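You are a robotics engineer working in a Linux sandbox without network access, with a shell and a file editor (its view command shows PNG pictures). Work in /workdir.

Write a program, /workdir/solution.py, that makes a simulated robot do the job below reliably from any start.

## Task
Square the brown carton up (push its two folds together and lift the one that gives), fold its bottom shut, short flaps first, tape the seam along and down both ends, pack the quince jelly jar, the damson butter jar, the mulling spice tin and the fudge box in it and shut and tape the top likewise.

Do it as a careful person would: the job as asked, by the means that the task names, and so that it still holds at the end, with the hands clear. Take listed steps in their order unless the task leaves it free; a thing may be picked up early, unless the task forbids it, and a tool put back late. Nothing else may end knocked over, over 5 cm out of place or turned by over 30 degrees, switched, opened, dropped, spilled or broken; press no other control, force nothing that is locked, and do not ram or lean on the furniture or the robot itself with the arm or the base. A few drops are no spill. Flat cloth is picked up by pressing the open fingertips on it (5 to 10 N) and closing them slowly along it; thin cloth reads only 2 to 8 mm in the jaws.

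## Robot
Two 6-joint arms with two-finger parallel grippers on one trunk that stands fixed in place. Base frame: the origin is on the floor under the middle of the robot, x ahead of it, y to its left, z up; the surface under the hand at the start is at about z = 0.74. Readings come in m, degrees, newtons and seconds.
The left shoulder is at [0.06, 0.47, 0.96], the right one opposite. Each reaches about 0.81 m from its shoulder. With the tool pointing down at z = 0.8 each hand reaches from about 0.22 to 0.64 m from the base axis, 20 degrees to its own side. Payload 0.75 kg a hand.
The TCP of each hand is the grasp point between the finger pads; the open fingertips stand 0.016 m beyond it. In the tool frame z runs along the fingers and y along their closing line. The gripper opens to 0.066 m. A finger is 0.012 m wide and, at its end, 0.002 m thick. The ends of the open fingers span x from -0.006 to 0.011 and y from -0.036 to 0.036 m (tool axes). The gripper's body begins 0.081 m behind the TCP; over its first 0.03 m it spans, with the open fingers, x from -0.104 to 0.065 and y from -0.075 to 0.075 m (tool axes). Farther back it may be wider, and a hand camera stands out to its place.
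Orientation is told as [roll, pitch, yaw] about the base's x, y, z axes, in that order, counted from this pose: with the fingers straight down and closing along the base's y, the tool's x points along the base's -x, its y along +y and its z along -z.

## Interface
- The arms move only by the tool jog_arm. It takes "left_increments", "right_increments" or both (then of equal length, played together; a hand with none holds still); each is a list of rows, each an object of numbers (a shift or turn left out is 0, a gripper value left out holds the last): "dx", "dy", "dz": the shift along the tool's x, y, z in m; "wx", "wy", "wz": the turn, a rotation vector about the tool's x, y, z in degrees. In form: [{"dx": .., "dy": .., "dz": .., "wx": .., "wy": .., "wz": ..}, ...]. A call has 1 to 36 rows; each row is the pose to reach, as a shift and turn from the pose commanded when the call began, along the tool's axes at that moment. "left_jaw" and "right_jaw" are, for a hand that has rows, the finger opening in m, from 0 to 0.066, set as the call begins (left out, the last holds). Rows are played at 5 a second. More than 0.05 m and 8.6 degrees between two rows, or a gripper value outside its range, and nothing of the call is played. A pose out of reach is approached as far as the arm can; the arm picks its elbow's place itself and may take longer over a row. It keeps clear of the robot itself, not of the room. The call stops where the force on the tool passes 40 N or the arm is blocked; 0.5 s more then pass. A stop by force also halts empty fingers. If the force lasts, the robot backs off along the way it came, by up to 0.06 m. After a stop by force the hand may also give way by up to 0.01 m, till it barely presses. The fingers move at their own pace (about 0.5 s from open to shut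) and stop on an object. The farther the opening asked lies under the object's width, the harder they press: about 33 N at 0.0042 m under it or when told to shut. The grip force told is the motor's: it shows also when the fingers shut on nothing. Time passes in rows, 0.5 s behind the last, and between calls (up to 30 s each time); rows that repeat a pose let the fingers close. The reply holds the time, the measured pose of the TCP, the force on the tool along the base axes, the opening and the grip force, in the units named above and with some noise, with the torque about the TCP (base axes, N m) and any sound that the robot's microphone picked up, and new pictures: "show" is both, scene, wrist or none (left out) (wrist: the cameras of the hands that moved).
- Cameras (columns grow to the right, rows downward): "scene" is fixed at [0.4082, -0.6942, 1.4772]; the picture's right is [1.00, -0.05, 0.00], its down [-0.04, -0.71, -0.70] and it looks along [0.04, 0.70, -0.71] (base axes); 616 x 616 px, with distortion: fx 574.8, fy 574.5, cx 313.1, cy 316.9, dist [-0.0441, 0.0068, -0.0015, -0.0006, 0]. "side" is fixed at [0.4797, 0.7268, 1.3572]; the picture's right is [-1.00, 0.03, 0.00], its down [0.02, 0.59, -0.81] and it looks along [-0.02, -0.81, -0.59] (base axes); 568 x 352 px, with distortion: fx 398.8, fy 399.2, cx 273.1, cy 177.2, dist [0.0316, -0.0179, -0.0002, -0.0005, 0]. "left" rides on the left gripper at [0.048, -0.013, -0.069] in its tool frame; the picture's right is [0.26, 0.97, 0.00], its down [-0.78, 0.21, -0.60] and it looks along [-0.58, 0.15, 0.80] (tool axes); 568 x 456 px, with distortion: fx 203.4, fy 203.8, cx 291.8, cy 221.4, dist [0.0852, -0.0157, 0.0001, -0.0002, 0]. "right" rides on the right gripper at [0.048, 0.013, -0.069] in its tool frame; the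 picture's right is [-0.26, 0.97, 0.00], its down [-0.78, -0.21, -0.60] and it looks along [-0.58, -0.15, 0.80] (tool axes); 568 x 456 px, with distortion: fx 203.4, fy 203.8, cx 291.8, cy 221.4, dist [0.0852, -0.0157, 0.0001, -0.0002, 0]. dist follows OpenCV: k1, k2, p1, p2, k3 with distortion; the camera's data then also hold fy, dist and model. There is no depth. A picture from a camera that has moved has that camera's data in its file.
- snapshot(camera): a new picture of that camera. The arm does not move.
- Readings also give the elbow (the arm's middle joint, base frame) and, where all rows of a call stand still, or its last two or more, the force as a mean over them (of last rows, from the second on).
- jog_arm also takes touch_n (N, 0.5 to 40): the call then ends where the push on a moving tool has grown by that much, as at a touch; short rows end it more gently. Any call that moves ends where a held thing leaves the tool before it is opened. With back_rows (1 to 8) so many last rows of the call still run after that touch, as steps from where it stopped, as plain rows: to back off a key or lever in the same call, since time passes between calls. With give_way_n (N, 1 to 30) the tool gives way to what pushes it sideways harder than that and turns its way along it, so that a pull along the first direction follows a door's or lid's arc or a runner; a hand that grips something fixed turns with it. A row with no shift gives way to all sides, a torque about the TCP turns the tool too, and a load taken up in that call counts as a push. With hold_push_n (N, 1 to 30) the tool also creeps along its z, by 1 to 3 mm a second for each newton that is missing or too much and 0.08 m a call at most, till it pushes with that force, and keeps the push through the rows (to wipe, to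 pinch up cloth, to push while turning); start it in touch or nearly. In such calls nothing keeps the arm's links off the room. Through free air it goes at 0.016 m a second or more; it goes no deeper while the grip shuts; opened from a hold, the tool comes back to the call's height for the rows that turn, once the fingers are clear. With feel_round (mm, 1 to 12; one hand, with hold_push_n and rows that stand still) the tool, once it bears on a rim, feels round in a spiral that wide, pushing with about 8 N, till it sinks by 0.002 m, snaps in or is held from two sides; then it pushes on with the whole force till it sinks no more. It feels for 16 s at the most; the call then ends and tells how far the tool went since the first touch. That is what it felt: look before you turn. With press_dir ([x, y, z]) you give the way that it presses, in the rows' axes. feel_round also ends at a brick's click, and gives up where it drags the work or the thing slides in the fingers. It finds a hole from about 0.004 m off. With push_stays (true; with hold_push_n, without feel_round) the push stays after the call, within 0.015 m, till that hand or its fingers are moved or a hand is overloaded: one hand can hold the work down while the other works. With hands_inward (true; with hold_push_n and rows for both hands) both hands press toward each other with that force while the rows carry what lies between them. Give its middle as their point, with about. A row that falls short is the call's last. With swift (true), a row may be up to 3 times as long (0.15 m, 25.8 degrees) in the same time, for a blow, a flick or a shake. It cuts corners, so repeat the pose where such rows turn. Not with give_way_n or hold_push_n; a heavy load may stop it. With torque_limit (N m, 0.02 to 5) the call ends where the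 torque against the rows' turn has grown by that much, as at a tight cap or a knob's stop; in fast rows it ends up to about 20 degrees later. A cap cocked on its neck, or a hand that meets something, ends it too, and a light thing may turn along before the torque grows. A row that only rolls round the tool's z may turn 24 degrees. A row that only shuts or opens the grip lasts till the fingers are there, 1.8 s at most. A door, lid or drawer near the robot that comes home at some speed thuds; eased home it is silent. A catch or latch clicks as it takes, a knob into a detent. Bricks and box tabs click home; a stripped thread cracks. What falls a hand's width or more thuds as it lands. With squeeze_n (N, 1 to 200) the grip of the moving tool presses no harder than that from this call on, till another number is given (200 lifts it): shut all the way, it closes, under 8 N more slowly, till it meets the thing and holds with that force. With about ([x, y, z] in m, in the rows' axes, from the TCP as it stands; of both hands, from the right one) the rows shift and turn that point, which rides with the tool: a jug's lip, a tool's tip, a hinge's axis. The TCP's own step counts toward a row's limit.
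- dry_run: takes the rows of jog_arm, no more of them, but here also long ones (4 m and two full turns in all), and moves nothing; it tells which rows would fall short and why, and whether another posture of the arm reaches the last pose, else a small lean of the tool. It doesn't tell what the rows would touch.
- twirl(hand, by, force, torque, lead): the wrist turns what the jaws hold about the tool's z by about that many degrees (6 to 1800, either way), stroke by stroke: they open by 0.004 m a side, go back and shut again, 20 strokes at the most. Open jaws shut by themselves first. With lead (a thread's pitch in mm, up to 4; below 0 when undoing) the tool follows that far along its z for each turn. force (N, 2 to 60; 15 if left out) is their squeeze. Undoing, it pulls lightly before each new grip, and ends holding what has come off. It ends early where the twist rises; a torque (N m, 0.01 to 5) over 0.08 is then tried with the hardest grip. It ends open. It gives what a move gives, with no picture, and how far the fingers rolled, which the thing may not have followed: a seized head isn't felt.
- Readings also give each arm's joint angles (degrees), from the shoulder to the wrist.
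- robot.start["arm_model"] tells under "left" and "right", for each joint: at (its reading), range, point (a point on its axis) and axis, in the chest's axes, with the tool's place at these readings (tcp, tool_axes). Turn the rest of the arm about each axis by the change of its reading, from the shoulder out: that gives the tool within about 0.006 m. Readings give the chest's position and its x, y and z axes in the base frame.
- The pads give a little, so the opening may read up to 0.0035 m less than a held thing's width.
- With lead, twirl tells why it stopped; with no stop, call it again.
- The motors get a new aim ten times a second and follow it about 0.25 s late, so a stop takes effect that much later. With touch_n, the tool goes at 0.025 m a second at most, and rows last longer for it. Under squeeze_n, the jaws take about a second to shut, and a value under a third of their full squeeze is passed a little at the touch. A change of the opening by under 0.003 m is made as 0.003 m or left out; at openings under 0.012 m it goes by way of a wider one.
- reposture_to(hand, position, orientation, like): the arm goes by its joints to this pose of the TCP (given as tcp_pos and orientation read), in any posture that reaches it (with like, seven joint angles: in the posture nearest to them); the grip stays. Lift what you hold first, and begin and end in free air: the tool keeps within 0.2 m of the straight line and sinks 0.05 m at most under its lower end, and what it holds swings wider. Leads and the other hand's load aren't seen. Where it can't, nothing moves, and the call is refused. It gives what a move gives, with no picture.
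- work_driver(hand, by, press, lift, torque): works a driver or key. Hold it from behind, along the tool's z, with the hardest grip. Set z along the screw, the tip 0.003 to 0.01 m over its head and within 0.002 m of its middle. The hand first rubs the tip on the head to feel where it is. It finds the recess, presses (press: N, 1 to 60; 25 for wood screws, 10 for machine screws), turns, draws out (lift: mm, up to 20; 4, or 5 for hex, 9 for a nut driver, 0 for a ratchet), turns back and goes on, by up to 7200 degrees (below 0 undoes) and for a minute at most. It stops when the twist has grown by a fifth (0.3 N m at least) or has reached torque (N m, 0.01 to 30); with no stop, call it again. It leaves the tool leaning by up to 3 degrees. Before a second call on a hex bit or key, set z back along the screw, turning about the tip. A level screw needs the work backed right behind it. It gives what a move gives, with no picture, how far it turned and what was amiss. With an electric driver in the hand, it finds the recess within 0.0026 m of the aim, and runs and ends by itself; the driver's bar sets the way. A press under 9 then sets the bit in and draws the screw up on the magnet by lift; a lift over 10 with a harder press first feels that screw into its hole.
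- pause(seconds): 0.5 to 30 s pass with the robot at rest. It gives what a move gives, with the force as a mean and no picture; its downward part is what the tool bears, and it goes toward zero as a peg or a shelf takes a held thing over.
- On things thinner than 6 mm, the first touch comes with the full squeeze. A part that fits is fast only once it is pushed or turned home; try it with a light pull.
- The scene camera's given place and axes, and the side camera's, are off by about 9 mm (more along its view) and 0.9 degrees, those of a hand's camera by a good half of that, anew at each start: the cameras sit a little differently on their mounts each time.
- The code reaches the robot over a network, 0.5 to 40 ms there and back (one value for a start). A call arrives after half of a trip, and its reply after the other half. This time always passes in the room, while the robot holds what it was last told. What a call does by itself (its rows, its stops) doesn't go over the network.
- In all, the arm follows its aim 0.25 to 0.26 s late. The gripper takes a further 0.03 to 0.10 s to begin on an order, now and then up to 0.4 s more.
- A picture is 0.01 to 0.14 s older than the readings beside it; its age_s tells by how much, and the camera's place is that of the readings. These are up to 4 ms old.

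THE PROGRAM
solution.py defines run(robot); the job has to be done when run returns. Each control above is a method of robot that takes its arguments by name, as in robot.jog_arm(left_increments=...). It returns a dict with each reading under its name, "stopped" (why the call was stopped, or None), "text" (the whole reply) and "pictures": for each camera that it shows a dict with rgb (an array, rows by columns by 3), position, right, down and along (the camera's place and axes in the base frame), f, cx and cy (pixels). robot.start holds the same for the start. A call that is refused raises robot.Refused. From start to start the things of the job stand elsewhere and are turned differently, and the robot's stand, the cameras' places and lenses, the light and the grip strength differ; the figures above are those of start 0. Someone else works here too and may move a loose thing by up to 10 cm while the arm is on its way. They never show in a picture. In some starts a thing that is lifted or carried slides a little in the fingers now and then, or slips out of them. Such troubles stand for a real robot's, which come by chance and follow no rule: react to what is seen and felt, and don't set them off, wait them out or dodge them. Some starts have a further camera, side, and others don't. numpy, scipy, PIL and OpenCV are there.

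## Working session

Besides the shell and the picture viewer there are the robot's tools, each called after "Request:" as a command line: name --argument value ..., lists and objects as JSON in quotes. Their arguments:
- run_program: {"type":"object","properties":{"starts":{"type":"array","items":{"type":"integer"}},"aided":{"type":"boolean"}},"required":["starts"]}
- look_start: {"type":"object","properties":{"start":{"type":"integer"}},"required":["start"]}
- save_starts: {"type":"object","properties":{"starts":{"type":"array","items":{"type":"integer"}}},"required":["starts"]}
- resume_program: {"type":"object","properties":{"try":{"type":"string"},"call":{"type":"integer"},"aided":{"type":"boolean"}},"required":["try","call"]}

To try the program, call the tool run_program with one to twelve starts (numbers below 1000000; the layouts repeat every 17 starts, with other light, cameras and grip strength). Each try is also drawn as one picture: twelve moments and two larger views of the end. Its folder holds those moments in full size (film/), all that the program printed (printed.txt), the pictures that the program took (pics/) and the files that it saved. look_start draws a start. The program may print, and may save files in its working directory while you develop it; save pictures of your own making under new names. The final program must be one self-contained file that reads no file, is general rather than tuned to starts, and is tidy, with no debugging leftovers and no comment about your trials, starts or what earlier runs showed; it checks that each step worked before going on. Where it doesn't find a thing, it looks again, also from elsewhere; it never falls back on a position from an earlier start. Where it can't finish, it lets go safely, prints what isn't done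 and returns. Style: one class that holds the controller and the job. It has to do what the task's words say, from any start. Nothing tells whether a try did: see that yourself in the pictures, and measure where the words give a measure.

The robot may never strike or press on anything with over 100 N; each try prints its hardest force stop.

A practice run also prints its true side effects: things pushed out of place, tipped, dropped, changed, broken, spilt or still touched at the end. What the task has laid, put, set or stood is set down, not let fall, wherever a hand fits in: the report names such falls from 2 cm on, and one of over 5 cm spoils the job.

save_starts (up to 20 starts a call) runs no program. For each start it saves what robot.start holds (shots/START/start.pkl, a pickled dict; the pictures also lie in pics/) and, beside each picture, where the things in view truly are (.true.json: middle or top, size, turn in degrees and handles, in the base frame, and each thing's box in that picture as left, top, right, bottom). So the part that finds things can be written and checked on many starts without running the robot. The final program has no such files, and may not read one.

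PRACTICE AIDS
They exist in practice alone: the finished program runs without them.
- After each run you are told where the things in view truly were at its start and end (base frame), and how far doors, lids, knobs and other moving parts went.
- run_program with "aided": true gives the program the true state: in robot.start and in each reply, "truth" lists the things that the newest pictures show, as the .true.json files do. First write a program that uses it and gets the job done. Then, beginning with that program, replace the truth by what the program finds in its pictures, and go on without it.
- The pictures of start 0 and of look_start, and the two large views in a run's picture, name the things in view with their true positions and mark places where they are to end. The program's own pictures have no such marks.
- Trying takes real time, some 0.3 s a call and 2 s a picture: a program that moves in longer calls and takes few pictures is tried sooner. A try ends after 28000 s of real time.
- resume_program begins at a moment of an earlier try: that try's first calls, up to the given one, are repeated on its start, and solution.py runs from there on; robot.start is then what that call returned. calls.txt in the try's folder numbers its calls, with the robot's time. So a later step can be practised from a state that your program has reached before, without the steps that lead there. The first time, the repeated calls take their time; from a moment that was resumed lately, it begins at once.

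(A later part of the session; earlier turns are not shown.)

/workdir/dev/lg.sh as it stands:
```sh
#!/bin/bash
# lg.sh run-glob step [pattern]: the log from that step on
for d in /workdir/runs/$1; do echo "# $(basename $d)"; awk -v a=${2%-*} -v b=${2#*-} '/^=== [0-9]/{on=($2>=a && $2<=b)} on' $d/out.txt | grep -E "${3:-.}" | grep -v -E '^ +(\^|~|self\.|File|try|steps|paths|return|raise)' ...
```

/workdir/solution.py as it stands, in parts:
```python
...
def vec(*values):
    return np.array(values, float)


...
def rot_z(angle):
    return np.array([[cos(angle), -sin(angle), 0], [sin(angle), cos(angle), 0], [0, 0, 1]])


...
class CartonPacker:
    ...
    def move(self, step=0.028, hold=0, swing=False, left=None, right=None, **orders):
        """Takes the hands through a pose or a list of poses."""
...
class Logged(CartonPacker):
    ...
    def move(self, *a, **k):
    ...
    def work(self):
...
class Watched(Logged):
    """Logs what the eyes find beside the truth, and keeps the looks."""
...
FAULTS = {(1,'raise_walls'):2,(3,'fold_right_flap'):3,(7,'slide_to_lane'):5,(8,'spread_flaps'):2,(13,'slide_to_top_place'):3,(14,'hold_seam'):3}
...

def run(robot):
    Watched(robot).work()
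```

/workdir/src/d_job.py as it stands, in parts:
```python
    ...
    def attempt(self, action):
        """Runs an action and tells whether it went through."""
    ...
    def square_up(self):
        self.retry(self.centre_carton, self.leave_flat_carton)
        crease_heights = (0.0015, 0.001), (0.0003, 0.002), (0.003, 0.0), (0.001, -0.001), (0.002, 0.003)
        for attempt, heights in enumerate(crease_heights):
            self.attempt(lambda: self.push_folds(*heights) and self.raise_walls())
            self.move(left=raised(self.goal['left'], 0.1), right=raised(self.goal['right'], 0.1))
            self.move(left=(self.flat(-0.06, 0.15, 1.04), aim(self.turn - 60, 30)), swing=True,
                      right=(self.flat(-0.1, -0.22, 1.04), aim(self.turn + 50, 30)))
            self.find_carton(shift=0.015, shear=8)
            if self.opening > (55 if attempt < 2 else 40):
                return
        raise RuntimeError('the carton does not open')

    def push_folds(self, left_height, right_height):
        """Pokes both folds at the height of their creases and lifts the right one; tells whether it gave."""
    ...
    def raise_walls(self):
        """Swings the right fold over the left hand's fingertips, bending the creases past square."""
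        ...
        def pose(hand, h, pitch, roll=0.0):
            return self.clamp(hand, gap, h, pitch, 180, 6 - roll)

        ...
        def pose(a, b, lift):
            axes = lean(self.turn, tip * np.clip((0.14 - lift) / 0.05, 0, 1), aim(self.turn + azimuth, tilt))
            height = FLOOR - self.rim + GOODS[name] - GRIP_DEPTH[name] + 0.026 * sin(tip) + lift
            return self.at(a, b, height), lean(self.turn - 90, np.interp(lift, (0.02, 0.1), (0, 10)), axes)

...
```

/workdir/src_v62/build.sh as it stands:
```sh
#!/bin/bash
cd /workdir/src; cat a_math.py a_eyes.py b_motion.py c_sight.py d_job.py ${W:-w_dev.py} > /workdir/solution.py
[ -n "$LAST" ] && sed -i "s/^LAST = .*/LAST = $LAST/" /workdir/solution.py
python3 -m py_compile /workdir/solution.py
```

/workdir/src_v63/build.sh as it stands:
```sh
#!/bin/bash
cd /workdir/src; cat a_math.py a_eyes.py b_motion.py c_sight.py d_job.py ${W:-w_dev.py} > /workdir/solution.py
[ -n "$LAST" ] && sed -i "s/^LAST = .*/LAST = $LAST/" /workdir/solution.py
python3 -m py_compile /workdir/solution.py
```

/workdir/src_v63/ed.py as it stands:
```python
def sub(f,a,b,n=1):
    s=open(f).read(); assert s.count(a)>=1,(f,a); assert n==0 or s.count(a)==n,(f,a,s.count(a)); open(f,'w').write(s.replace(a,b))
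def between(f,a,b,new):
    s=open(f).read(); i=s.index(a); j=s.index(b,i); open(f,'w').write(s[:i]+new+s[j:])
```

Request:
run_program --starts '[207,210,347,343]' --aided true

```text
start 207: the program ran to its end; ended at 97 s after 68 calls; force stops 0; side effects: gift carton right bottom is still touched; gift carton front bottom is still touched; picture: runs/070_start207/film.png
truly, at the start (base frame, m): brown carton middle [0.37, -0.19, 0.742], turned -90.0 degrees; quince jelly jar middle [0.373, 0.185, 0.784], turned 82.0 degrees; brown carton inside top [0.325, -0.19, 0.818], turned -90.0 degrees; damson butter jar middle [0.395, 0.272, 0.784], turned 82.0 degrees; mulling spice tin middle [0.47, 0.161, 0.773], turned 68.0 degrees; fudge box middle [0.492, 0.248, 0.766], turned 79.0 degrees; brown carton left wall middle [0.37, -0.155, 0.748], turned to 2.0 degrees (shut 90.0, open 0.0); brown carton left top flap middle [0.455, -0.155, 0.748], turned to 0.0 degrees (shut 90.0, open 0.0); brown carton left bottom flap middle [0.285, -0.155, 0.748], turned to 0.0 degrees (shut 90.0, open 0.0); brown carton front top flap middle [0.459, -0.19, 0.742], turned to 0.0 degrees (shut 90.0, open 0.0); brown carton front bottom flap middle [0.281, -0.19, 0.742], turned to 0.0 degrees (shut 90.0, open 0.0); brown carton back wall middle [0.37, -0.34, 0.751], turned to 178.0 degrees (shut 90.0, open 0.0); brown carton back top flap middle [0.459, -0.34, 0.751], turned to 0.0 degrees (shut 90.0, open 0.0); brown carton back bottom flap middle [0.281, -0.34, 0.751], turned to 0.0 degrees (shut 90.0, open 0.0); brown carton right wall middle [0.37, -0.375, 0.744], turned to 2.0 degrees (shut 90.0, open 0.0); brown carton right top flap middle [0.455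, -0.375, 0.744], turned to -0.0 degrees (shut 90.0, open 0.0)
truly, at the end (base frame, m): brown carton middle [0.294, -0.159, 0.795], turned -118.0 degrees; quince jelly jar middle [0.373, 0.185, 0.784], turned 82.0 degrees; brown carton inside top [0.289, -0.156, 0.884], turned -118.0 degrees; damson butter jar middle [0.395, 0.272, 0.784], turned 82.0 degrees; mulling spice tin middle [0.47, 0.161, 0.773], turned 68.0 degrees; fudge box middle [0.492, 0.248, 0.766], turned 79.0 degrees; brown carton back wall middle [0.269, -0.288, 0.873], turned to 146.7 degrees (shut 90.0, open 0.0); brown carton back bottom flap middle [0.199, -0.25, 0.911], turned to 0.6 degrees (shut 90.0, open 0.0); brown carton back top flap middle [0.34, -0.325, 0.833], turned to 0.0 degrees (shut 90.0, open 0.0); brown carton left bottom flap middle [0.267, -0.09, 0.873], turned to 0.0 degrees (shut 90.0, open 0.0); brown carton right wall middle [0.229, -0.321, 0.833], turned to 33.3 degrees (shut 90.0, open 0.0); brown carton right bottom flap middle [0.162, -0.286, 0.87], turned to -0.0 degrees (shut 90.0, open 0.0); brown carton right top flap middle [0.297, -0.357, 0.795], turned to -0.0 degrees (shut 90.0, open 0.0); brown carton left wall middle [0.334, -0.126, 0.835], turned to 33.3 degrees (shut 90.0, open 0.0); brown carton front bottom flap middle [0.224, -0.122, 0.835], turned to 0.6 degrees (shut 90.0, open 0.0); brown carton left top flap middle [0.402, -0.161, 0.798], turned to 0.0 degrees (shut 90.0, open 0.0)
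truly, parts that move: brown carton left wall turns from 90 (shut) to 0 (open) degrees: 2 at the start, 2 to 91.3 on the way, 33.3 at the end; brown carton left top flap turns from 90 (shut) to 0 (open) degrees: 0 at the start, 0 to 0 on the way, 0 at the end; brown carton left bottom flap turns from 90 (shut) to 0 (open) degrees: 0 at the start, 0 to 0 on the way, 0 at the end; brown carton front top flap turns from 90 (shut) to 0 (open) degrees: 0 at the start, 0 to 1 on the way, 1 at the end; brown carton front bottom flap turns from 90 (shut) to 0 (open) degrees: 0 at the start, 0 to 0.7 on the way, 0.6 at the end; brown carton back wall turns from 90 (shut) to 0 (open) degrees: 178 at the start, 88.7 to 178 on the way, 146.7 at the end; brown carton back top flap turns from 90 (shut) to 0 (open) degrees: 0 at the start, 0 to 0 on the way, 0 at the end; brown carton back bottom flap turns from 90 (shut) to 0 (open) degrees: 0 at the start, 0 to 0.6 on the way, 0.6 at the end
Trying again, as injected

start 210: the program ran to its end; ended at 92 s after 66 calls; force stops 0; side effects: gift carton front bottom is still touched; picture: runs/070_start210/film.png
truly, at the start (base frame, m): brown carton middle [0.37, -0.14, 0.742], turned -90.0 degrees; quince jelly jar middle [0.354, 0.187, 0.784], turned -173.0 degrees; brown carton inside top [0.325, -0.14, 0.818], turned -90.0 degrees; damson butter jar middle [0.264, 0.185, 0.784], turned -173.0 degrees; mulling spice tin middle [0.352, 0.287, 0.773], turned 173.0 degrees; fudge box middle [0.262, 0.285, 0.766], turned -176.0 degrees; brown carton left wall middle [0.37, -0.105, 0.748], turned to 2.0 degrees (shut 90.0, open 0.0); brown carton left bottom flap middle [0.285, -0.105, 0.748],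 turned to 0.0 degrees (shut 90.0, open 0.0); brown carton front bottom flap middle [0.281, -0.14, 0.742], turned to 0.0 degrees (shut 90.0, open 0.0); brown carton left top flap middle [0.455, -0.105, 0.748], turned to 0.0 degrees (shut 90.0, open 0.0); brown carton front top flap middle [0.459, -0.14, 0.742], turned to 0.0 degrees (shut 90.0, open 0.0); preserves board middle [0.308, 0.236, 0.744], turned -179.0 degrees; brown carton back wall middle [0.37, -0.29, 0.751], turned to 178.0 degrees (shut 90.0, open 0.0); brown carton back bottom flap middle [0.281, -0.29, 0.751], turned to 0.0 degrees (shut 90.0, open 0.0); brown carton back top flap middle [0.459, -0.29, 0.751], turned to 0.0 degrees (shut 90.0, open 0.0); brown carton right wall middle [0.37, -0.325, 0.744], turned to 2.0 degrees (shut 90.0, open 0.0)
truly, at the end (base frame, m): brown carton middle [0.289, -0.142, 0.796], turned -116.0 degrees; quince jelly jar middle [0.354, 0.187, 0.784], turned -173.0 degrees; brown carton inside top [0.284, -0.14, 0.884], turned -116.0 degrees; damson butter jar middle [0.264, 0.185, 0.784], turned -173.0 degrees; mulling spice tin middle [0.352, 0.287, 0.773], turned 173.0 degrees; fudge box middle [0.262, 0.285, 0.766], turned -176.0 degrees; brown carton back wall middle [0.273, -0.27, 0.876], turned to 144.9 degrees (shut 90.0, open 0.0); brown carton back bottom flap middle [0.201, -0.236, 0.916], turned to 1.2 degrees (shut 90.0, open 0.0); brown carton left bottom flap middle [0.261, -0.074, 0.875], turned to 1.3 degrees (shut 90.0, open 0.0); brown carton back top flap middle [0.344, -0.304, 0.836], turned to 0.0 degrees (shut 90.0, open 0.0); brown carton right wall middle [0.232, -0.306, 0.835], turned to 35.1 degrees (shut 90.0, open 0.0); brown carton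 right bottom flap middle [0.164, -0.273, 0.873], turned to -0.0 degrees (shut 90.0, open 0.0); brown carton left wall middle [0.33, -0.106, 0.838], turned to 35.1 degrees (shut 90.0, open 0.0); brown carton right top flap middle [0.301, -0.339, 0.796], turned to -0.0 degrees (shut 90.0, open 0.0); brown carton front bottom flap middle [0.218, -0.108, 0.836], turned to 0.6 degrees (shut 90.0, open 0.0); brown carton left top flap middle [0.398, -0.139, 0.799], turned to -0.2 degrees (shut 90.0, open 0.0)
truly, parts that move: brown carton left wall turns from 90 (shut) to 0 (open) degrees: 2 at the start, 2 to 94.8 on the way, 35.1 at the end; brown carton left bottom flap turns from 90 (shut) to 0 (open) degrees: 0 at the start, 0 to 1.5 on the way, 1.3 at the end; brown carton front bottom flap turns from 90 (shut) to 0 (open) degrees: 0 at the start, 0 to 0.6 on the way, 0.6 at the end; brown carton left top flap turns from 90 (shut) to 0 (open) degrees: 0 at the start, -0.2 to 0 on the way, -0.2 at the end; brown carton front top flap turns from 90 (shut) to 0 (open) degrees: 0 at the start, 0 to 2.2 on the way, 2.2 at the end; brown carton back wall turns from 90 (shut) to 0 (open) degrees: 178 at the start, 85.2 to 178 on the way, 144.9 at the end; brown carton back bottom flap turns from 90 (shut) to 0 (open) degrees: 0 at the start, 0 to 1.2 on the way, 1.2 at the end; brown carton back top flap turns from 90 (shut) to 0 (open) degrees: 0 at the start, 0 to 0 on the way, 0 at the end
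Trying again, as injected

start 347: the program ran to its end; ended at 91 s after 70 calls; force stops 0; side effects: none; picture: runs/070_start347/film.png
truly, at the start (base frame, m): brown carton middle [0.47, -0.09, 0.742], turned -90.0 degrees; quince jelly jar middle [0.573, 0.348, 0.784], turned -101.0 degrees; brown carton inside top [0.425, -0.09, 0.818], turned -90.0 degrees; damson butter jar middle [0.547, 0.262, 0.784], turned -101.0 degrees; mulling spice tin middle [0.477, 0.376, 0.773], turned -115.0 degrees; fudge box middle [0.452, 0.29, 0.766], turned -104.0 degrees; preserves board middle [0.512, 0.319, 0.744], turned -107.0 degrees; brown carton left bottom flap middle [0.385, -0.055, 0.748], turned to 0.0 degrees (shut 90.0, open 0.0); brown carton front bottom flap middle [0.381, -0.09, 0.742], turned to 0.0 degrees (shut 90.0, open 0.0); brown carton back bottom flap middle [0.381, -0.24, 0.751], turned to 0.0 degrees (shut 90.0, open 0.0); brown carton left wall middle [0.47, -0.055, 0.748], turned to 2.0 degrees (shut 90.0, open 0.0); brown carton right bottom flap middle [0.385, -0.275, 0.744], turned to -0.0 degrees (shut 90.0, open 0.0); brown carton back wall middle [0.47, -0.24, 0.751], turned to 178.0 degrees (shut 90.0, open 0.0); brown carton left top flap middle [0.555, -0.055, 0.748], turned to 0.0 degrees (shut 90.0, open 0.0); brown carton right wall middle [0.47, -0.275, 0.744], turned to 2.0 degrees (shut 90.0, open 0.0); brown carton front top flap middle [0.559, -0.09, 0.742], turned to 0.0 degrees (shut 90.0, open 0.0)
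truly, at the end (base frame, m): brown carton middle [0.404, -0.124, 0.866], turned -144.0 degrees; quince jelly jar middle [0.573, 0.348, 0.784], turned -101.0 degrees; brown carton inside top [0.45, -0.186, 0.911], turned -144.0 degrees; damson butter jar middle [0.547, 0.262, 0.784], turned -101.0 degrees; mulling spice tin middle [0.477, 0.376, 0.773], turned -115.0 degrees; fudge box middle [0.452, 0.29, 0.766], turned -104.0 degrees; brown carton right bottom flap middle [0.304, -0.265, 0.951], turned to -0.0 degrees (shut 90.0, open 0.0); brown carton back bottom flap middle [0.384, -0.275, 0.955], turned to 0.7 degrees (shut 90.0, open 0.0); brown carton front bottom flap middle [0.404, -0.124, 0.955], turned to 0.0 degrees (shut 90.0, open 0.0); brown carton right wall middle [0.304, -0.265, 0.866], turned to 44.8 degrees (shut 90.0, open 0.0); brown carton back wall middle [0.384, -0.275, 0.866], turned to 135.2 degrees (shut 90.0, open 0.0); brown carton left bottom flap middle [0.485, -0.135, 0.951], turned to -0.0 degrees (shut 90.0, open 0.0); brown carton right top flap middle [0.304, -0.265, 0.782], turned to -0.0 degrees (shut 90.0, open 0.0); brown carton left wall middle [0.485, -0.135, 0.866], turned to 44.8 degrees (shut 90.0, open 0.0); brown carton back top flap middle [0.384, -0.275, 0.778], turned to 0.3 degrees (shut 90.0, open 0.0); brown carton front top flap middle [0.405, -0.125, 0.778], turned to 1.1 degrees (shut 90.0, open 0.0)
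truly, parts that move: brown carton left bottom flap turns from 90 (shut) to 0 (open) degrees: 0 at the start, 0 to 0 on the way, -0 at the end; brown carton front bottom flap turns from 90 (shut) to 0 (open) degrees: 0 at the start, 0 to 0 on the way, 0 at the end; brown carton back bottom flap turns from 90 (shut) to 0 (open) degrees: 0 at the start, 0 to 0.7 on the way, 0.7 at the end; brown carton left wall turns from 90 (shut) to 0 (open) degrees: 2 at the start, 2 to 93.3 on the way, 44.8 at the end; brown carton right bottom flap turns from 90 (shut) to 0 (open) degrees: -0 at the start, -0 to -0 on the way, -0 at the end; brown carton back wall turns from 90 (shut) to 0 (open) degrees: 178 at the start, 86.7 to 178 on the way, 135.2 at the end; brown carton left top flap turns from 90 (shut) to 0 (open) degrees: 0 at the start, 0 to 0 on the way, 0 at the end; brown carton right wall turns from 90 (shut) to 0 (open) degrees: 2 at the start, 2 to 93.3 on the way, 44.8 at the end
Trying again, as injected

start 343: the program ran to its end; ended at 93 s after 68 calls; force stops 0; side effects: none; picture: runs/070_start343/film.png
truly, at the start (base frame, m): brown carton middle [0.37, -0.19, 0.742], turned -90.0 degrees; quince jelly jar middle [0.373, 0.185, 0.784], turned 82.0 degrees; brown carton inside top [0.325, -0.19, 0.818], turned -90.0 degrees; damson butter jar middle [0.395, 0.272, 0.784], turned 82.0 degrees; mulling spice tin middle [0.47, 0.161, 0.773], turned 68.0 degrees; fudge box middle [0.492, 0.248, 0.766], turned 79.0 degrees; brown carton left wall middle [0.37, -0.155, 0.748], turned to 2.0 degrees (shut 90.0, open 0.0); brown carton left top flap middle [0.455, -0.155, 0.748], turned to 0.0 degrees (shut 90.0, open 0.0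); preserves board middle [0.432, 0.216, 0.744], turned 76.0 degrees; brown carton front top flap middle [0.459, -0.19, 0.742], turned to 0.0 degrees (shut 90.0, open 0.0); brown carton left bottom flap middle [0.285, -0.155, 0.748], turned to 0.0 degrees (shut 90.0, open 0.0); brown carton front bottom flap middle [0.281, -0.19, 0.742], turned to 0.0 degrees (shut 90.0, open 0.0); brown carton back wall middle [0.37, -0.34, 0.751], turned to 178.0 degrees (shut 90.0, open 0.0); brown carton back top flap middle [0.459, -0.34, 0.751], turned to 0.0 degrees (shut 90.0, open 0.0); brown carton back bottom flap middle [0.281, -0.34, 0.751], turned to 0.0 degrees (shut 90.0, open 0.0); brown carton right wall middle [0.37, -0.375, 0.744], turned to 2.0 degrees (shut 90.0, open 0.0)
truly, at the end (base frame, m): brown carton middle [0.416, -0.218, 0.866], turned -122.0 degrees; quince jelly jar middle [0.373, 0.185, 0.784], turned 82.0 degrees; brown carton inside top [0.48, -0.259, 0.911], turned -122.0 degrees; damson butter jar middle [0.395, 0.272, 0.784], turned 82.0 degrees; mulling spice tin middle [0.47, 0.161, 0.773], turned 68.0 degrees; fudge box middle [0.492, 0.248, 0.766], turned 79.0 degrees; brown carton right bottom flap middle [0.372, -0.385, 0.951], turned to -0.0 degrees (shut 90.0, open 0.0); brown carton back bottom flap middle [0.449, -0.366, 0.955], turned to 1.0 degrees (shut 90.0, open 0.0); brown carton right wall middle [0.372, -0.386, 0.866], turned to 44.2 degrees (shut 90.0, open 0.0); brown carton front bottom flap middle [0.416, -0.218, 0.955], turned to 0.0 degrees (shut 90.0, open 0.0); brown carton back wall middle [0.45, -0.367, 0.866], turned to 135.8 degrees (shut 90.0, open 0.0); brown carton left bottom flap middle [0.493, -0.199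, 0.951], turned to 0.0 degrees (shut 90.0, open 0.0); brown carton right top flap middle [0.372, -0.385, 0.782], turned to 0.0 degrees (shut 90.0, open 0.0); brown carton left wall middle [0.493, -0.199, 0.866], turned to 44.2 degrees (shut 90.0, open 0.0); brown carton back top flap middle [0.449, -0.366, 0.778], turned to 0.4 degrees (shut 90.0, open 0.0); brown carton front top flap middle [0.416, -0.218, 0.778], turned to 1.0 degrees (shut 90.0, open 0.0)
truly, parts that move: brown carton left wall turns from 90 (shut) to 0 (open) degrees: 2 at the start, 2 to 91 on the way, 44.2 at the end; brown carton left top flap turns from 90 (shut) to 0 (open) degrees: 0 at the start, 0 to 0 on the way, -0 at the end; brown carton front top flap turns from 90 (shut) to 0 (open) degrees: 0 at the start, 0 to 1 on the way, 1 at the end; brown carton left bottom flap turns from 90 (shut) to 0 (open) degrees: 0 at the start, 0 to 0 on the way, 0 at the end; brown carton front bottom flap turns from 90 (shut) to 0 (open) degrees: 0 at the start, 0 to 0 on the way, 0 at the end; brown carton back wall turns from 90 (shut) to 0 (open) degrees: 178 at the start, 89 to 178 on the way, 135.8 at the end; brown carton back top flap turns from 90 (shut) to 0 (open) degrees: 0 at the start, 0 to 0.4 on the way, 0.4 at the end; brown carton back bottom flap turns from 90 (shut) to 0 (open) degrees: 0 at the start, 0 to 1 on the way, 1 at the end
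Trying again, as injected
```

```bash
cd /workdir/dev; for d in ../runs/070*; do echo "# $d"; grep -E "^===|LOST|BAD|RETRY|STOP|Error" $d/out.txt | grep -v -E "^=== [0-9]" | cut -c1-170; done
```

```text
# ../runs/070_start207
   RETRY injected
   see#5 LOST ag[0 0 0 0] 8.6s [ 400 -133] A-0 sk-87 ERR[106  26  28 -30] BAD
   see#6 LOST ag[0 0 0 0] 9.1s [ 400 -133] A-0 sk-87 ERR[106  26  28 -30] BAD
=== FAILED Traceback (most recent call last):
    raise RuntimeError(f'the {name} is not to be seen')
RuntimeError: the carton is not to be seen
# ../runs/070_start210
   RETRY injected
   see#5 LOST ag[0 0 0 0] 7.2s [ 396 -131] A0 sk-87 ERR[107  11  26 -32] BAD
   see#6 LOST ag[0 0 0 0] 8.1s [ 396 -131] A0 sk-87 ERR[107  11  26 -32] BAD
=== FAILED Traceback (most recent call last):
    raise RuntimeError(f'the {name} is not to be seen')
RuntimeError: the carton is not to be seen
# ../runs/070_start343
   RETRY injected
   see#5 LOST ag[0 0 0 0] 7.2s [ 397 -142] A1 sk-87 ERR[-19  76  33 -41] BAD
   see#6 LOST ag[0 0 0 0] 7.9s [ 397 -142] A1 sk-87 ERR[-19  76  33 -41] BAD
=== FAILED Traceback (most recent call last):
    raise RuntimeError(f'the {name} is not to be seen')
RuntimeError: the carton is not to be seen
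# ../runs/070_start347
   RETRY injected
   see#5 LOST ag[0 0 0 0] 8.9s [435 -36] A-5 sk-87 ERR[ 31  88  49 -42] BAD
   see#6 LOST ag[0 0 0 0] 7.8s [435 -36] A-5 sk-87 ERR[ 31  88  49 -42] BAD
=== FAILED Traceback (most recent call last):
    raise RuntimeError(f'the {name} is not to be seen')
RuntimeError: the carton is not to be seen
```

```bash
cd /workdir/src; python3 - <<'EOF'
from ed import *
f='d_job.py'
sub(f,"""            self.attempt(lambda: self.push_folds(*heights) and self.raise_walls())
""","""            if not self.attempt(lambda: self.push_folds(*heights) and self.raise_walls()):
                point, axes = self.pose('right')
                self.move(right=(point + rot_z(self.turn) @ vec(0, -0.08, 0.03), axes), step=0.015)
""")
sub(f,"""        for attempt, heights in enumerate(crease_heights):""","""        for number, heights in enumerate(crease_heights):""")
sub(f,"(55 if attempt < 2 else 40)","(55 if number < 2 else 40)")
EOF
bash build.sh; sed -i "s/^FAULTS = .*/FAULTS = {(1,'raise_walls'):2,(3,'fold_right_flap'):3,(7,'slide_to_lane'):5,(8,'spread_flaps'):2,(13,'slide_to_top_place'):3,(14,'hold_seam'):3}/" ../solution.py; python3 - <<'EOF'
s=open('/workdir/solution.py').read()
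s=s.replace("def run(robot):\n    Watched(robot).work()","def run(robot):\n    if robot.start['pictures']['scene']['rgb'].mean() > 150: del FAULTS[1,'raise_walls']\n    Watched(robot).work()")
open('/workdir/solution.py','w').write(s)
from PIL import Image; import numpy as np
for n in (207,210,347): print(np.array(Image.open(f'/workdir/shots/{n}/pics/000_scene.png').convert('RGB')).mean())
EOF
```

```text
119.14088062911115
172.62363225248777
103.85467265418563
```

Request:
run_program --starts '[207,210,347]' --aided true

```text
start 207: the program ran to its end; ended at 276 s after 224 calls; force stops 3, the hardest at 53 N; side effects: none; picture: runs/071_start207/film.png
truly, at the start (base frame, m): brown carton middle [0.37, -0.19, 0.742], turned -90.0 degrees; quince jelly jar middle [0.373, 0.185, 0.784], turned 82.0 degrees; brown carton inside top [0.325, -0.19, 0.818], turned -90.0 degrees; damson butter jar middle [0.395, 0.272, 0.784], turned 82.0 degrees; mulling spice tin middle [0.47, 0.161, 0.773], turned 68.0 degrees; fudge box middle [0.492, 0.248, 0.766], turned 79.0 degrees; brown carton left wall middle [0.37, -0.155, 0.748], turned to 2.0 degrees (shut 90.0, open 0.0); brown carton left top flap middle [0.455, -0.155, 0.748], turned to 0.0 degrees (shut 90.0, open 0.0); brown carton left bottom flap middle [0.285, -0.155, 0.748], turned to 0.0 degrees (shut 90.0, open 0.0); brown carton front top flap middle [0.459, -0.19, 0.742], turned to 0.0 degrees (shut 90.0, open 0.0); brown carton front bottom flap middle [0.281, -0.19, 0.742], turned to 0.0 degrees (shut 90.0, open 0.0); brown carton back wall middle [0.37, -0.34, 0.751], turned to 178.0 degrees (shut 90.0, open 0.0); brown carton back top flap middle [0.459, -0.34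, 0.751], turned to 0.0 degrees (shut 90.0, open 0.0); brown carton back bottom flap middle [0.281, -0.34, 0.751], turned to 0.0 degrees (shut 90.0, open 0.0); brown carton right wall middle [0.37, -0.375, 0.744], turned to 2.0 degrees (shut 90.0, open 0.0); brown carton right top flap middle [0.455, -0.375, 0.744], turned to -0.0 degrees (shut 90.0, open 0.0)
truly, at the end (base frame, m): brown carton middle [0.282, -0.268, 0.866], turned -18.0 degrees; quince jelly jar middle [0.373, 0.185, 0.784], turned 82.0 degrees; brown carton inside top [0.306, -0.195, 0.911], turned -18.0 degrees; damson butter jar middle [0.395, 0.272, 0.784], turned 82.0 degrees; mulling spice tin middle [0.47, 0.161, 0.773], turned 68.0 degrees; fudge box middle [0.492, 0.248, 0.766], turned 79.0 degrees; brown carton front bottom flap middle [0.289, -0.246, 0.948], turned to 37.2 degrees (shut 90.0, open 0.0); brown carton left bottom flap middle [0.238, -0.174, 0.914], turned to 88.2 degrees (shut 90.0, open 0.0); brown carton right bottom flap middle [0.379, -0.217, 0.918], turned to 82.8 degrees (shut 90.0, open 0.0); brown carton back bottom flap middle [0.336, -0.121, 0.955], turned to -4.4 degrees (shut 90.0, open 0.0); brown carton left wall middle [0.202, -0.16, 0.866], turned to 87.8 degrees (shut 90.0, open 0.0); brown carton back wall middle [0.335, -0.123, 0.866], turned to 92.2 degrees (shut 90.0, open 0.0); brown carton right wall middle [0.415, -0.23, 0.866], turned to 87.8 degrees (shut 90.0, open 0.0); brown carton left top flap middle [0.202, -0.16, 0.782], turned to 0.2 degrees (shut 90.0, open 0.0); brown carton right top flap middle [0.415, -0.231, 0.782], turned to -0.1 degrees (shut 90.0, open 0.0); brown carton front top flap middle [0.282, -0.268, 0.778], turned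 to -0.2 degrees (shut 90.0, open 0.0)
truly, parts that move: brown carton left wall turns from 90 (shut) to 0 (open) degrees: 2 at the start, 2 to 135 on the way, 87.8 at the end; brown carton left top flap turns from 90 (shut) to 0 (open) degrees: 0 at the start, 0 to 0.2 on the way, 0.2 at the end; brown carton left bottom flap turns from 90 (shut) to 0 (open) degrees: 0 at the start, 0 to 115 on the way, 88.2 at the end; brown carton front top flap turns from 90 (shut) to 0 (open) degrees: 0 at the start, -2.3 to 2.9 on the way, -0.2 at the end; brown carton front bottom flap turns from 90 (shut) to 0 (open) degrees: 0 at the start, -5.9 to 90.3 on the way, 37.2 at the end; brown carton back wall turns from 90 (shut) to 0 (open) degrees: 178 at the start, 45 to 178 on the way, 92.2 at the end; brown carton back top flap turns from 90 (shut) to 0 (open) degrees: 0 at the start, -1.6 to 2.6 on the way, 0.1 at the end; brown carton back bottom flap turns from 90 (shut) to 0 (open) degrees: 0 at the start, -23.5 to 70.7 on the way, -4.4 at the end
Trying again, as injected
Trying again, as injected
Trying again, as the right arm was blocked
Trying again, as the right arm was blocked

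start 210: the program ran to its end; ended at 245 s after 199 calls; force stops 3, the hardest at 47 N; side effects: none; picture: runs/071_start210/film.png
truly, at the start (base frame, m): brown carton middle [0.37, -0.14, 0.742], turned -90.0 degrees; quince jelly jar middle [0.354, 0.187, 0.784], turned -173.0 degrees; brown carton inside top [0.325, -0.14, 0.818], turned -90.0 degrees; damson butter jar middle [0.264, 0.185, 0.784], turned -173.0 degrees; mulling spice tin middle [0.352, 0.287, 0.773], turned 173.0 degrees; fudge box middle [0.262, 0.285, 0.766], turned -176.0 degrees; brown carton left wall middle [0.37, -0.105, 0.748], turned to 2.0 degrees (shut 90.0, open 0.0); brown carton left bottom flap middle [0.285, -0.105, 0.748], turned to 0.0 degrees (shut 90.0, open 0.0); brown carton front bottom flap middle [0.281, -0.14, 0.742], turned to 0.0 degrees (shut 90.0, open 0.0); brown carton left top flap middle [0.455, -0.105, 0.748], turned to 0.0 degrees (shut 90.0, open 0.0); brown carton front top flap middle [0.459, -0.14, 0.742], turned to 0.0 degrees (shut 90.0, open 0.0); preserves board middle [0.308, 0.236, 0.744], turned -179.0 degrees; brown carton back wall middle [0.37, -0.29, 0.751], turned to 178.0 degrees (shut 90.0, open 0.0); brown carton back bottom flap middle [0.281, -0.29, 0.751], turned to 0.0 degrees (shut 90.0, open 0.0); brown carton back top flap middle [0.459, -0.29, 0.751], turned to 0.0 degrees (shut 90.0, open 0.0); brown carton right wall middle [0.37, -0.325, 0.744], turned to 2.0 degrees (shut 90.0, open 0.0)
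truly, at the end (base frame, m): brown carton middle [0.283, -0.254, 0.866], turned -15.0 degrees; quince jelly jar middle [0.354, 0.187, 0.784], turned -173.0 degrees; brown carton inside top [0.303, -0.18, 0.911], turned -15.0 degrees; damson butter jar middle [0.264, 0.185, 0.784], turned -173.0 degrees; mulling spice tin middle [0.352, 0.287, 0.773], turned 173.0 degrees; fudge box middle [0.262, 0.285, 0.766], turned -176.0 degrees; brown carton front bottom flap middle [0.289, -0.232, 0.948], turned to 36.1 degrees (shut 90.0, open 0.0); brown carton left bottom flap middle [0.235, -0.163, 0.914], turned to 88.4 degrees (shut 90.0, open 0.0); brown carton right bottom flap middle [0.378, -0.199, 0.918], turned to 82.1 degrees (shut 90.0, open 0.0); brown carton back bottom flap middle [0.33, -0.105, 0.955], turned to -4.4 degrees (shut 90.0, open 0.0); brown carton left wall middle [0.198, -0.151, 0.866], turned to 87.4 degrees (shut 90.0, open 0.0); brown carton back wall middle [0.33, -0.108, 0.866], turned to 92.6 degrees (shut 90.0, open 0.0); brown carton right wall middle [0.414, -0.21, 0.866], turned to 87.4 degrees (shut 90.0, open 0.0); brown carton left top flap middle [0.199, -0.151, 0.782], turned to 0.5 degrees (shut 90.0, open 0.0); brown carton front top flap middle [0.283, -0.254, 0.778], turned to -0.0 degrees (shut 90.0, open 0.0); brown carton right top flap middle [0.414, -0.21, 0.782], turned to -0.0 degrees (shut 90.0, open 0.0)
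truly, parts that move: brown carton left wall turns from 90 (shut) to 0 (open) degrees: 2 at the start, 2 to 135 on the way, 87.4 at the end; brown carton left bottom flap turns from 90 (shut) to 0 (open) degrees: 0 at the start, 0 to 115.7 on the way, 88.4 at the end; brown carton front bottom flap turns from 90 (shut) to 0 (open) degrees: 0 at the start, -5.9 to 90.3 on the way, 36.1 at the end; brown carton left top flap turns from 90 (shut) to 0 (open) degrees: 0 at the start, 0 to 0.5 on the way, 0.5 at the end; brown carton front top flap turns from 90 (shut) to 0 (open) degrees: 0 at the start, -2.4 to 3.4 on the way, -0 at the end; brown carton back wall turns from 90 (shut) to 0 (open) degrees: 178 at the start, 45 to 178 on the way, 92.6 at the end; brown carton back bottom flap turns from 90 (shut) to 0 (open) degrees: 0 at the start, -24 to 70.9 on the way, -4.4 at the end; brown carton back top flap turns from 90 (shut) to 0 (open) degrees: 0 at the start, -1.6 to 1.9 on the way, 0.4 at the end
Trying again, as injected
Trying again, as the right arm was blocked
Trying again, as the right arm was blocked

start 347: the program ran to its end; ended at 280 s after 220 calls; force stops 2, the hardest at 42 N; side effects: none; picture: runs/071_start347/film.png
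truly, at the start (base frame, m): brown carton middle [0.47, -0.09, 0.742], turned -90.0 degrees; quince jelly jar middle [0.573, 0.348, 0.784], turned -101.0 degrees; brown carton inside top [0.425, -0.09, 0.818], turned -90.0 degrees; damson butter jar middle [0.547, 0.262, 0.784], turned -101.0 degrees; mulling spice tin middle [0.477, 0.376, 0.773], turned -115.0 degrees; fudge box middle [0.452, 0.29, 0.766], turned -104.0 degrees; preserves board middle [0.512, 0.319, 0.744], turned -107.0 degrees; brown carton left bottom flap middle [0.385, -0.055, 0.748], turned to 0.0 degrees (shut 90.0, open 0.0); brown carton front bottom flap middle [0.381, -0.09, 0.742], turned to 0.0 degrees (shut 90.0, open 0.0); brown carton back bottom flap middle [0.381, -0.24, 0.751], turned to 0.0 degrees (shut 90.0, open 0.0); brown carton left wall middle [0.47, -0.055, 0.748], turned to 2.0 degrees (shut 90.0, open 0.0); brown carton right bottom flap middle [0.385, -0.275, 0.744], turned to -0.0 degrees (shut 90.0, open 0.0); brown carton back wall middle [0.47, -0.24, 0.751], turned to 178.0 degrees (shut 90.0, open 0.0); brown carton left top flap middle [0.555, -0.055, 0.748], turned to 0.0 degrees (shut 90.0, open 0.0); brown carton right wall middle [0.47, -0.275, 0.744], turned to 2.0 degrees (shut 90.0, open 0.0); brown carton front top flap middle [0.559, -0.09, 0.742], turned to 0.0 degrees (shut 90.0, open 0.0)
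truly, at the end (base frame, m): brown carton middle [0.333, -0.285, 0.866], turned -26.0 degrees; quince jelly jar middle [0.573, 0.348, 0.784], turned -101.0 degrees; brown carton inside top [0.367, -0.216, 0.911], turned -26.0 degrees; damson butter jar middle [0.547, 0.262, 0.784], turned -101.0 degrees; mulling spice tin middle [0.477, 0.376, 0.773], turned -115.0 degrees; fudge box middle [0.452, 0.29, 0.766], turned -104.0 degrees; brown carton back bottom flap middle [0.397, -0.142, 0.955], turned to -4.3 degrees (shut 90.0, open 0.0); brown carton left bottom flap middle [0.299, -0.181, 0.917], turned to 83.6 degrees (shut 90.0, open 0.0); brown carton front bottom flap middle [0.345, -0.262, 0.946], turned to 41.3 degrees (shut 90.0, open 0.0); brown carton right bottom flap middle [0.43, -0.249, 0.914], turned to 88.4 degrees (shut 90.0, open 0.0); brown carton left wall middle [0.264, -0.165, 0.866], turned to 92.2 degrees (shut 90.0, open 0.0); brown carton back wall middle [0.396, -0.144, 0.866], turned to 87.8 degrees (shut 90.0, open 0.0); brown carton right wall middle [0.465, -0.264, 0.866], turned to 92.2 degrees (shut 90.0, open 0.0); brown carton left top flap middle [0.264, -0.165, 0.782], turned to 0.1 degrees (shut 90.0, open 0.0); brown carton back top flap middle [0.396, -0.144, 0.778], turned to -0.0 degrees (shut 90.0, open 0.0); brown carton right top flap middle [0.465, -0.264, 0.782], turned to -0.0 degrees (shut 90.0, open 0.0)
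truly, parts that move: brown carton left bottom flap turns from 90 (shut) to 0 (open) degrees: 0 at the start, 0 to 113.2 on the way, 83.6 at the end; brown carton front bottom flap turns from 90 (shut) to 0 (open) degrees: 0 at the start, -5.5 to 90.3 on the way, 41.3 at the end; brown carton back bottom flap turns from 90 (shut) to 0 (open) degrees: 0 at the start, -29.7 to 70.3 on the way, -4.3 at the end; brown carton left wall turns from 90 (shut) to 0 (open) degrees: 2 at the start, 2 to 135 on the way, 92.2 at the end; brown carton right bottom flap turns from 90 (shut) to 0 (open) degrees: -0 at the start, -0 to 109.6 on the way, 88.4 at the end; brown carton back wall turns from 90 (shut) to 0 (open) degrees: 178 at the start, 45 to 178 on the way, 87.8 at the end; brown carton left top flap turns from 90 (shut) to 0 (open) degrees: 0 at the start, 0 to 0.1 on the way, 0.1 at the end; brown carton right wall turns from 90 (shut) to 0 (open) degrees: 2 at the start, 2 to 135 on the way, 92.2 at the end
Trying again, as injected
Trying again, as injected
Trying again, as the right arm was blocked
Trying again, as the right arm was blocked
```

```bash
cd /workdir/dev; for d in ../runs/071*; do echo "# $d"; grep -E "^===|LOST|BAD|RETRY|STOP|Error" $d/out.txt | grep -v -E "^=== [0-9]" | cut -c1-170; done
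```

```text
# ../runs/071_start207
   RETRY injected
   RETRY injected
   RETRY the right arm was blocked
   RETRY the right arm was blocked
=== FAILED , in retry
    raise RuntimeError(f'the {culprit} arm was blocked')
RuntimeError: the right arm was blocked
# ../runs/071_start210
   RETRY injected
   RETRY the right arm was blocked
   RETRY the right arm was blocked
=== FAILED , in retry
    raise RuntimeError(f'the {culprit} arm was blocked')
RuntimeError: the right arm was blocked
# ../runs/071_start347
   RETRY injected
   RETRY injected
   see#18 LOST ag[0 0 0 0] 3.6s [ 403 -128] A-18 sk1 fl[ 50  -8 100  54] ERR[ 7 23 -5 -1][-35  -2  -1   4] BAD
   RETRY the right arm was blocked
   RETRY the right arm was blocked
=== FAILED   File "solution.py", line 988, in retry
    raise RuntimeError(f'a place is out of the {hand} arm\'s reach')
RuntimeError: a place is out of the left arm's reach
```

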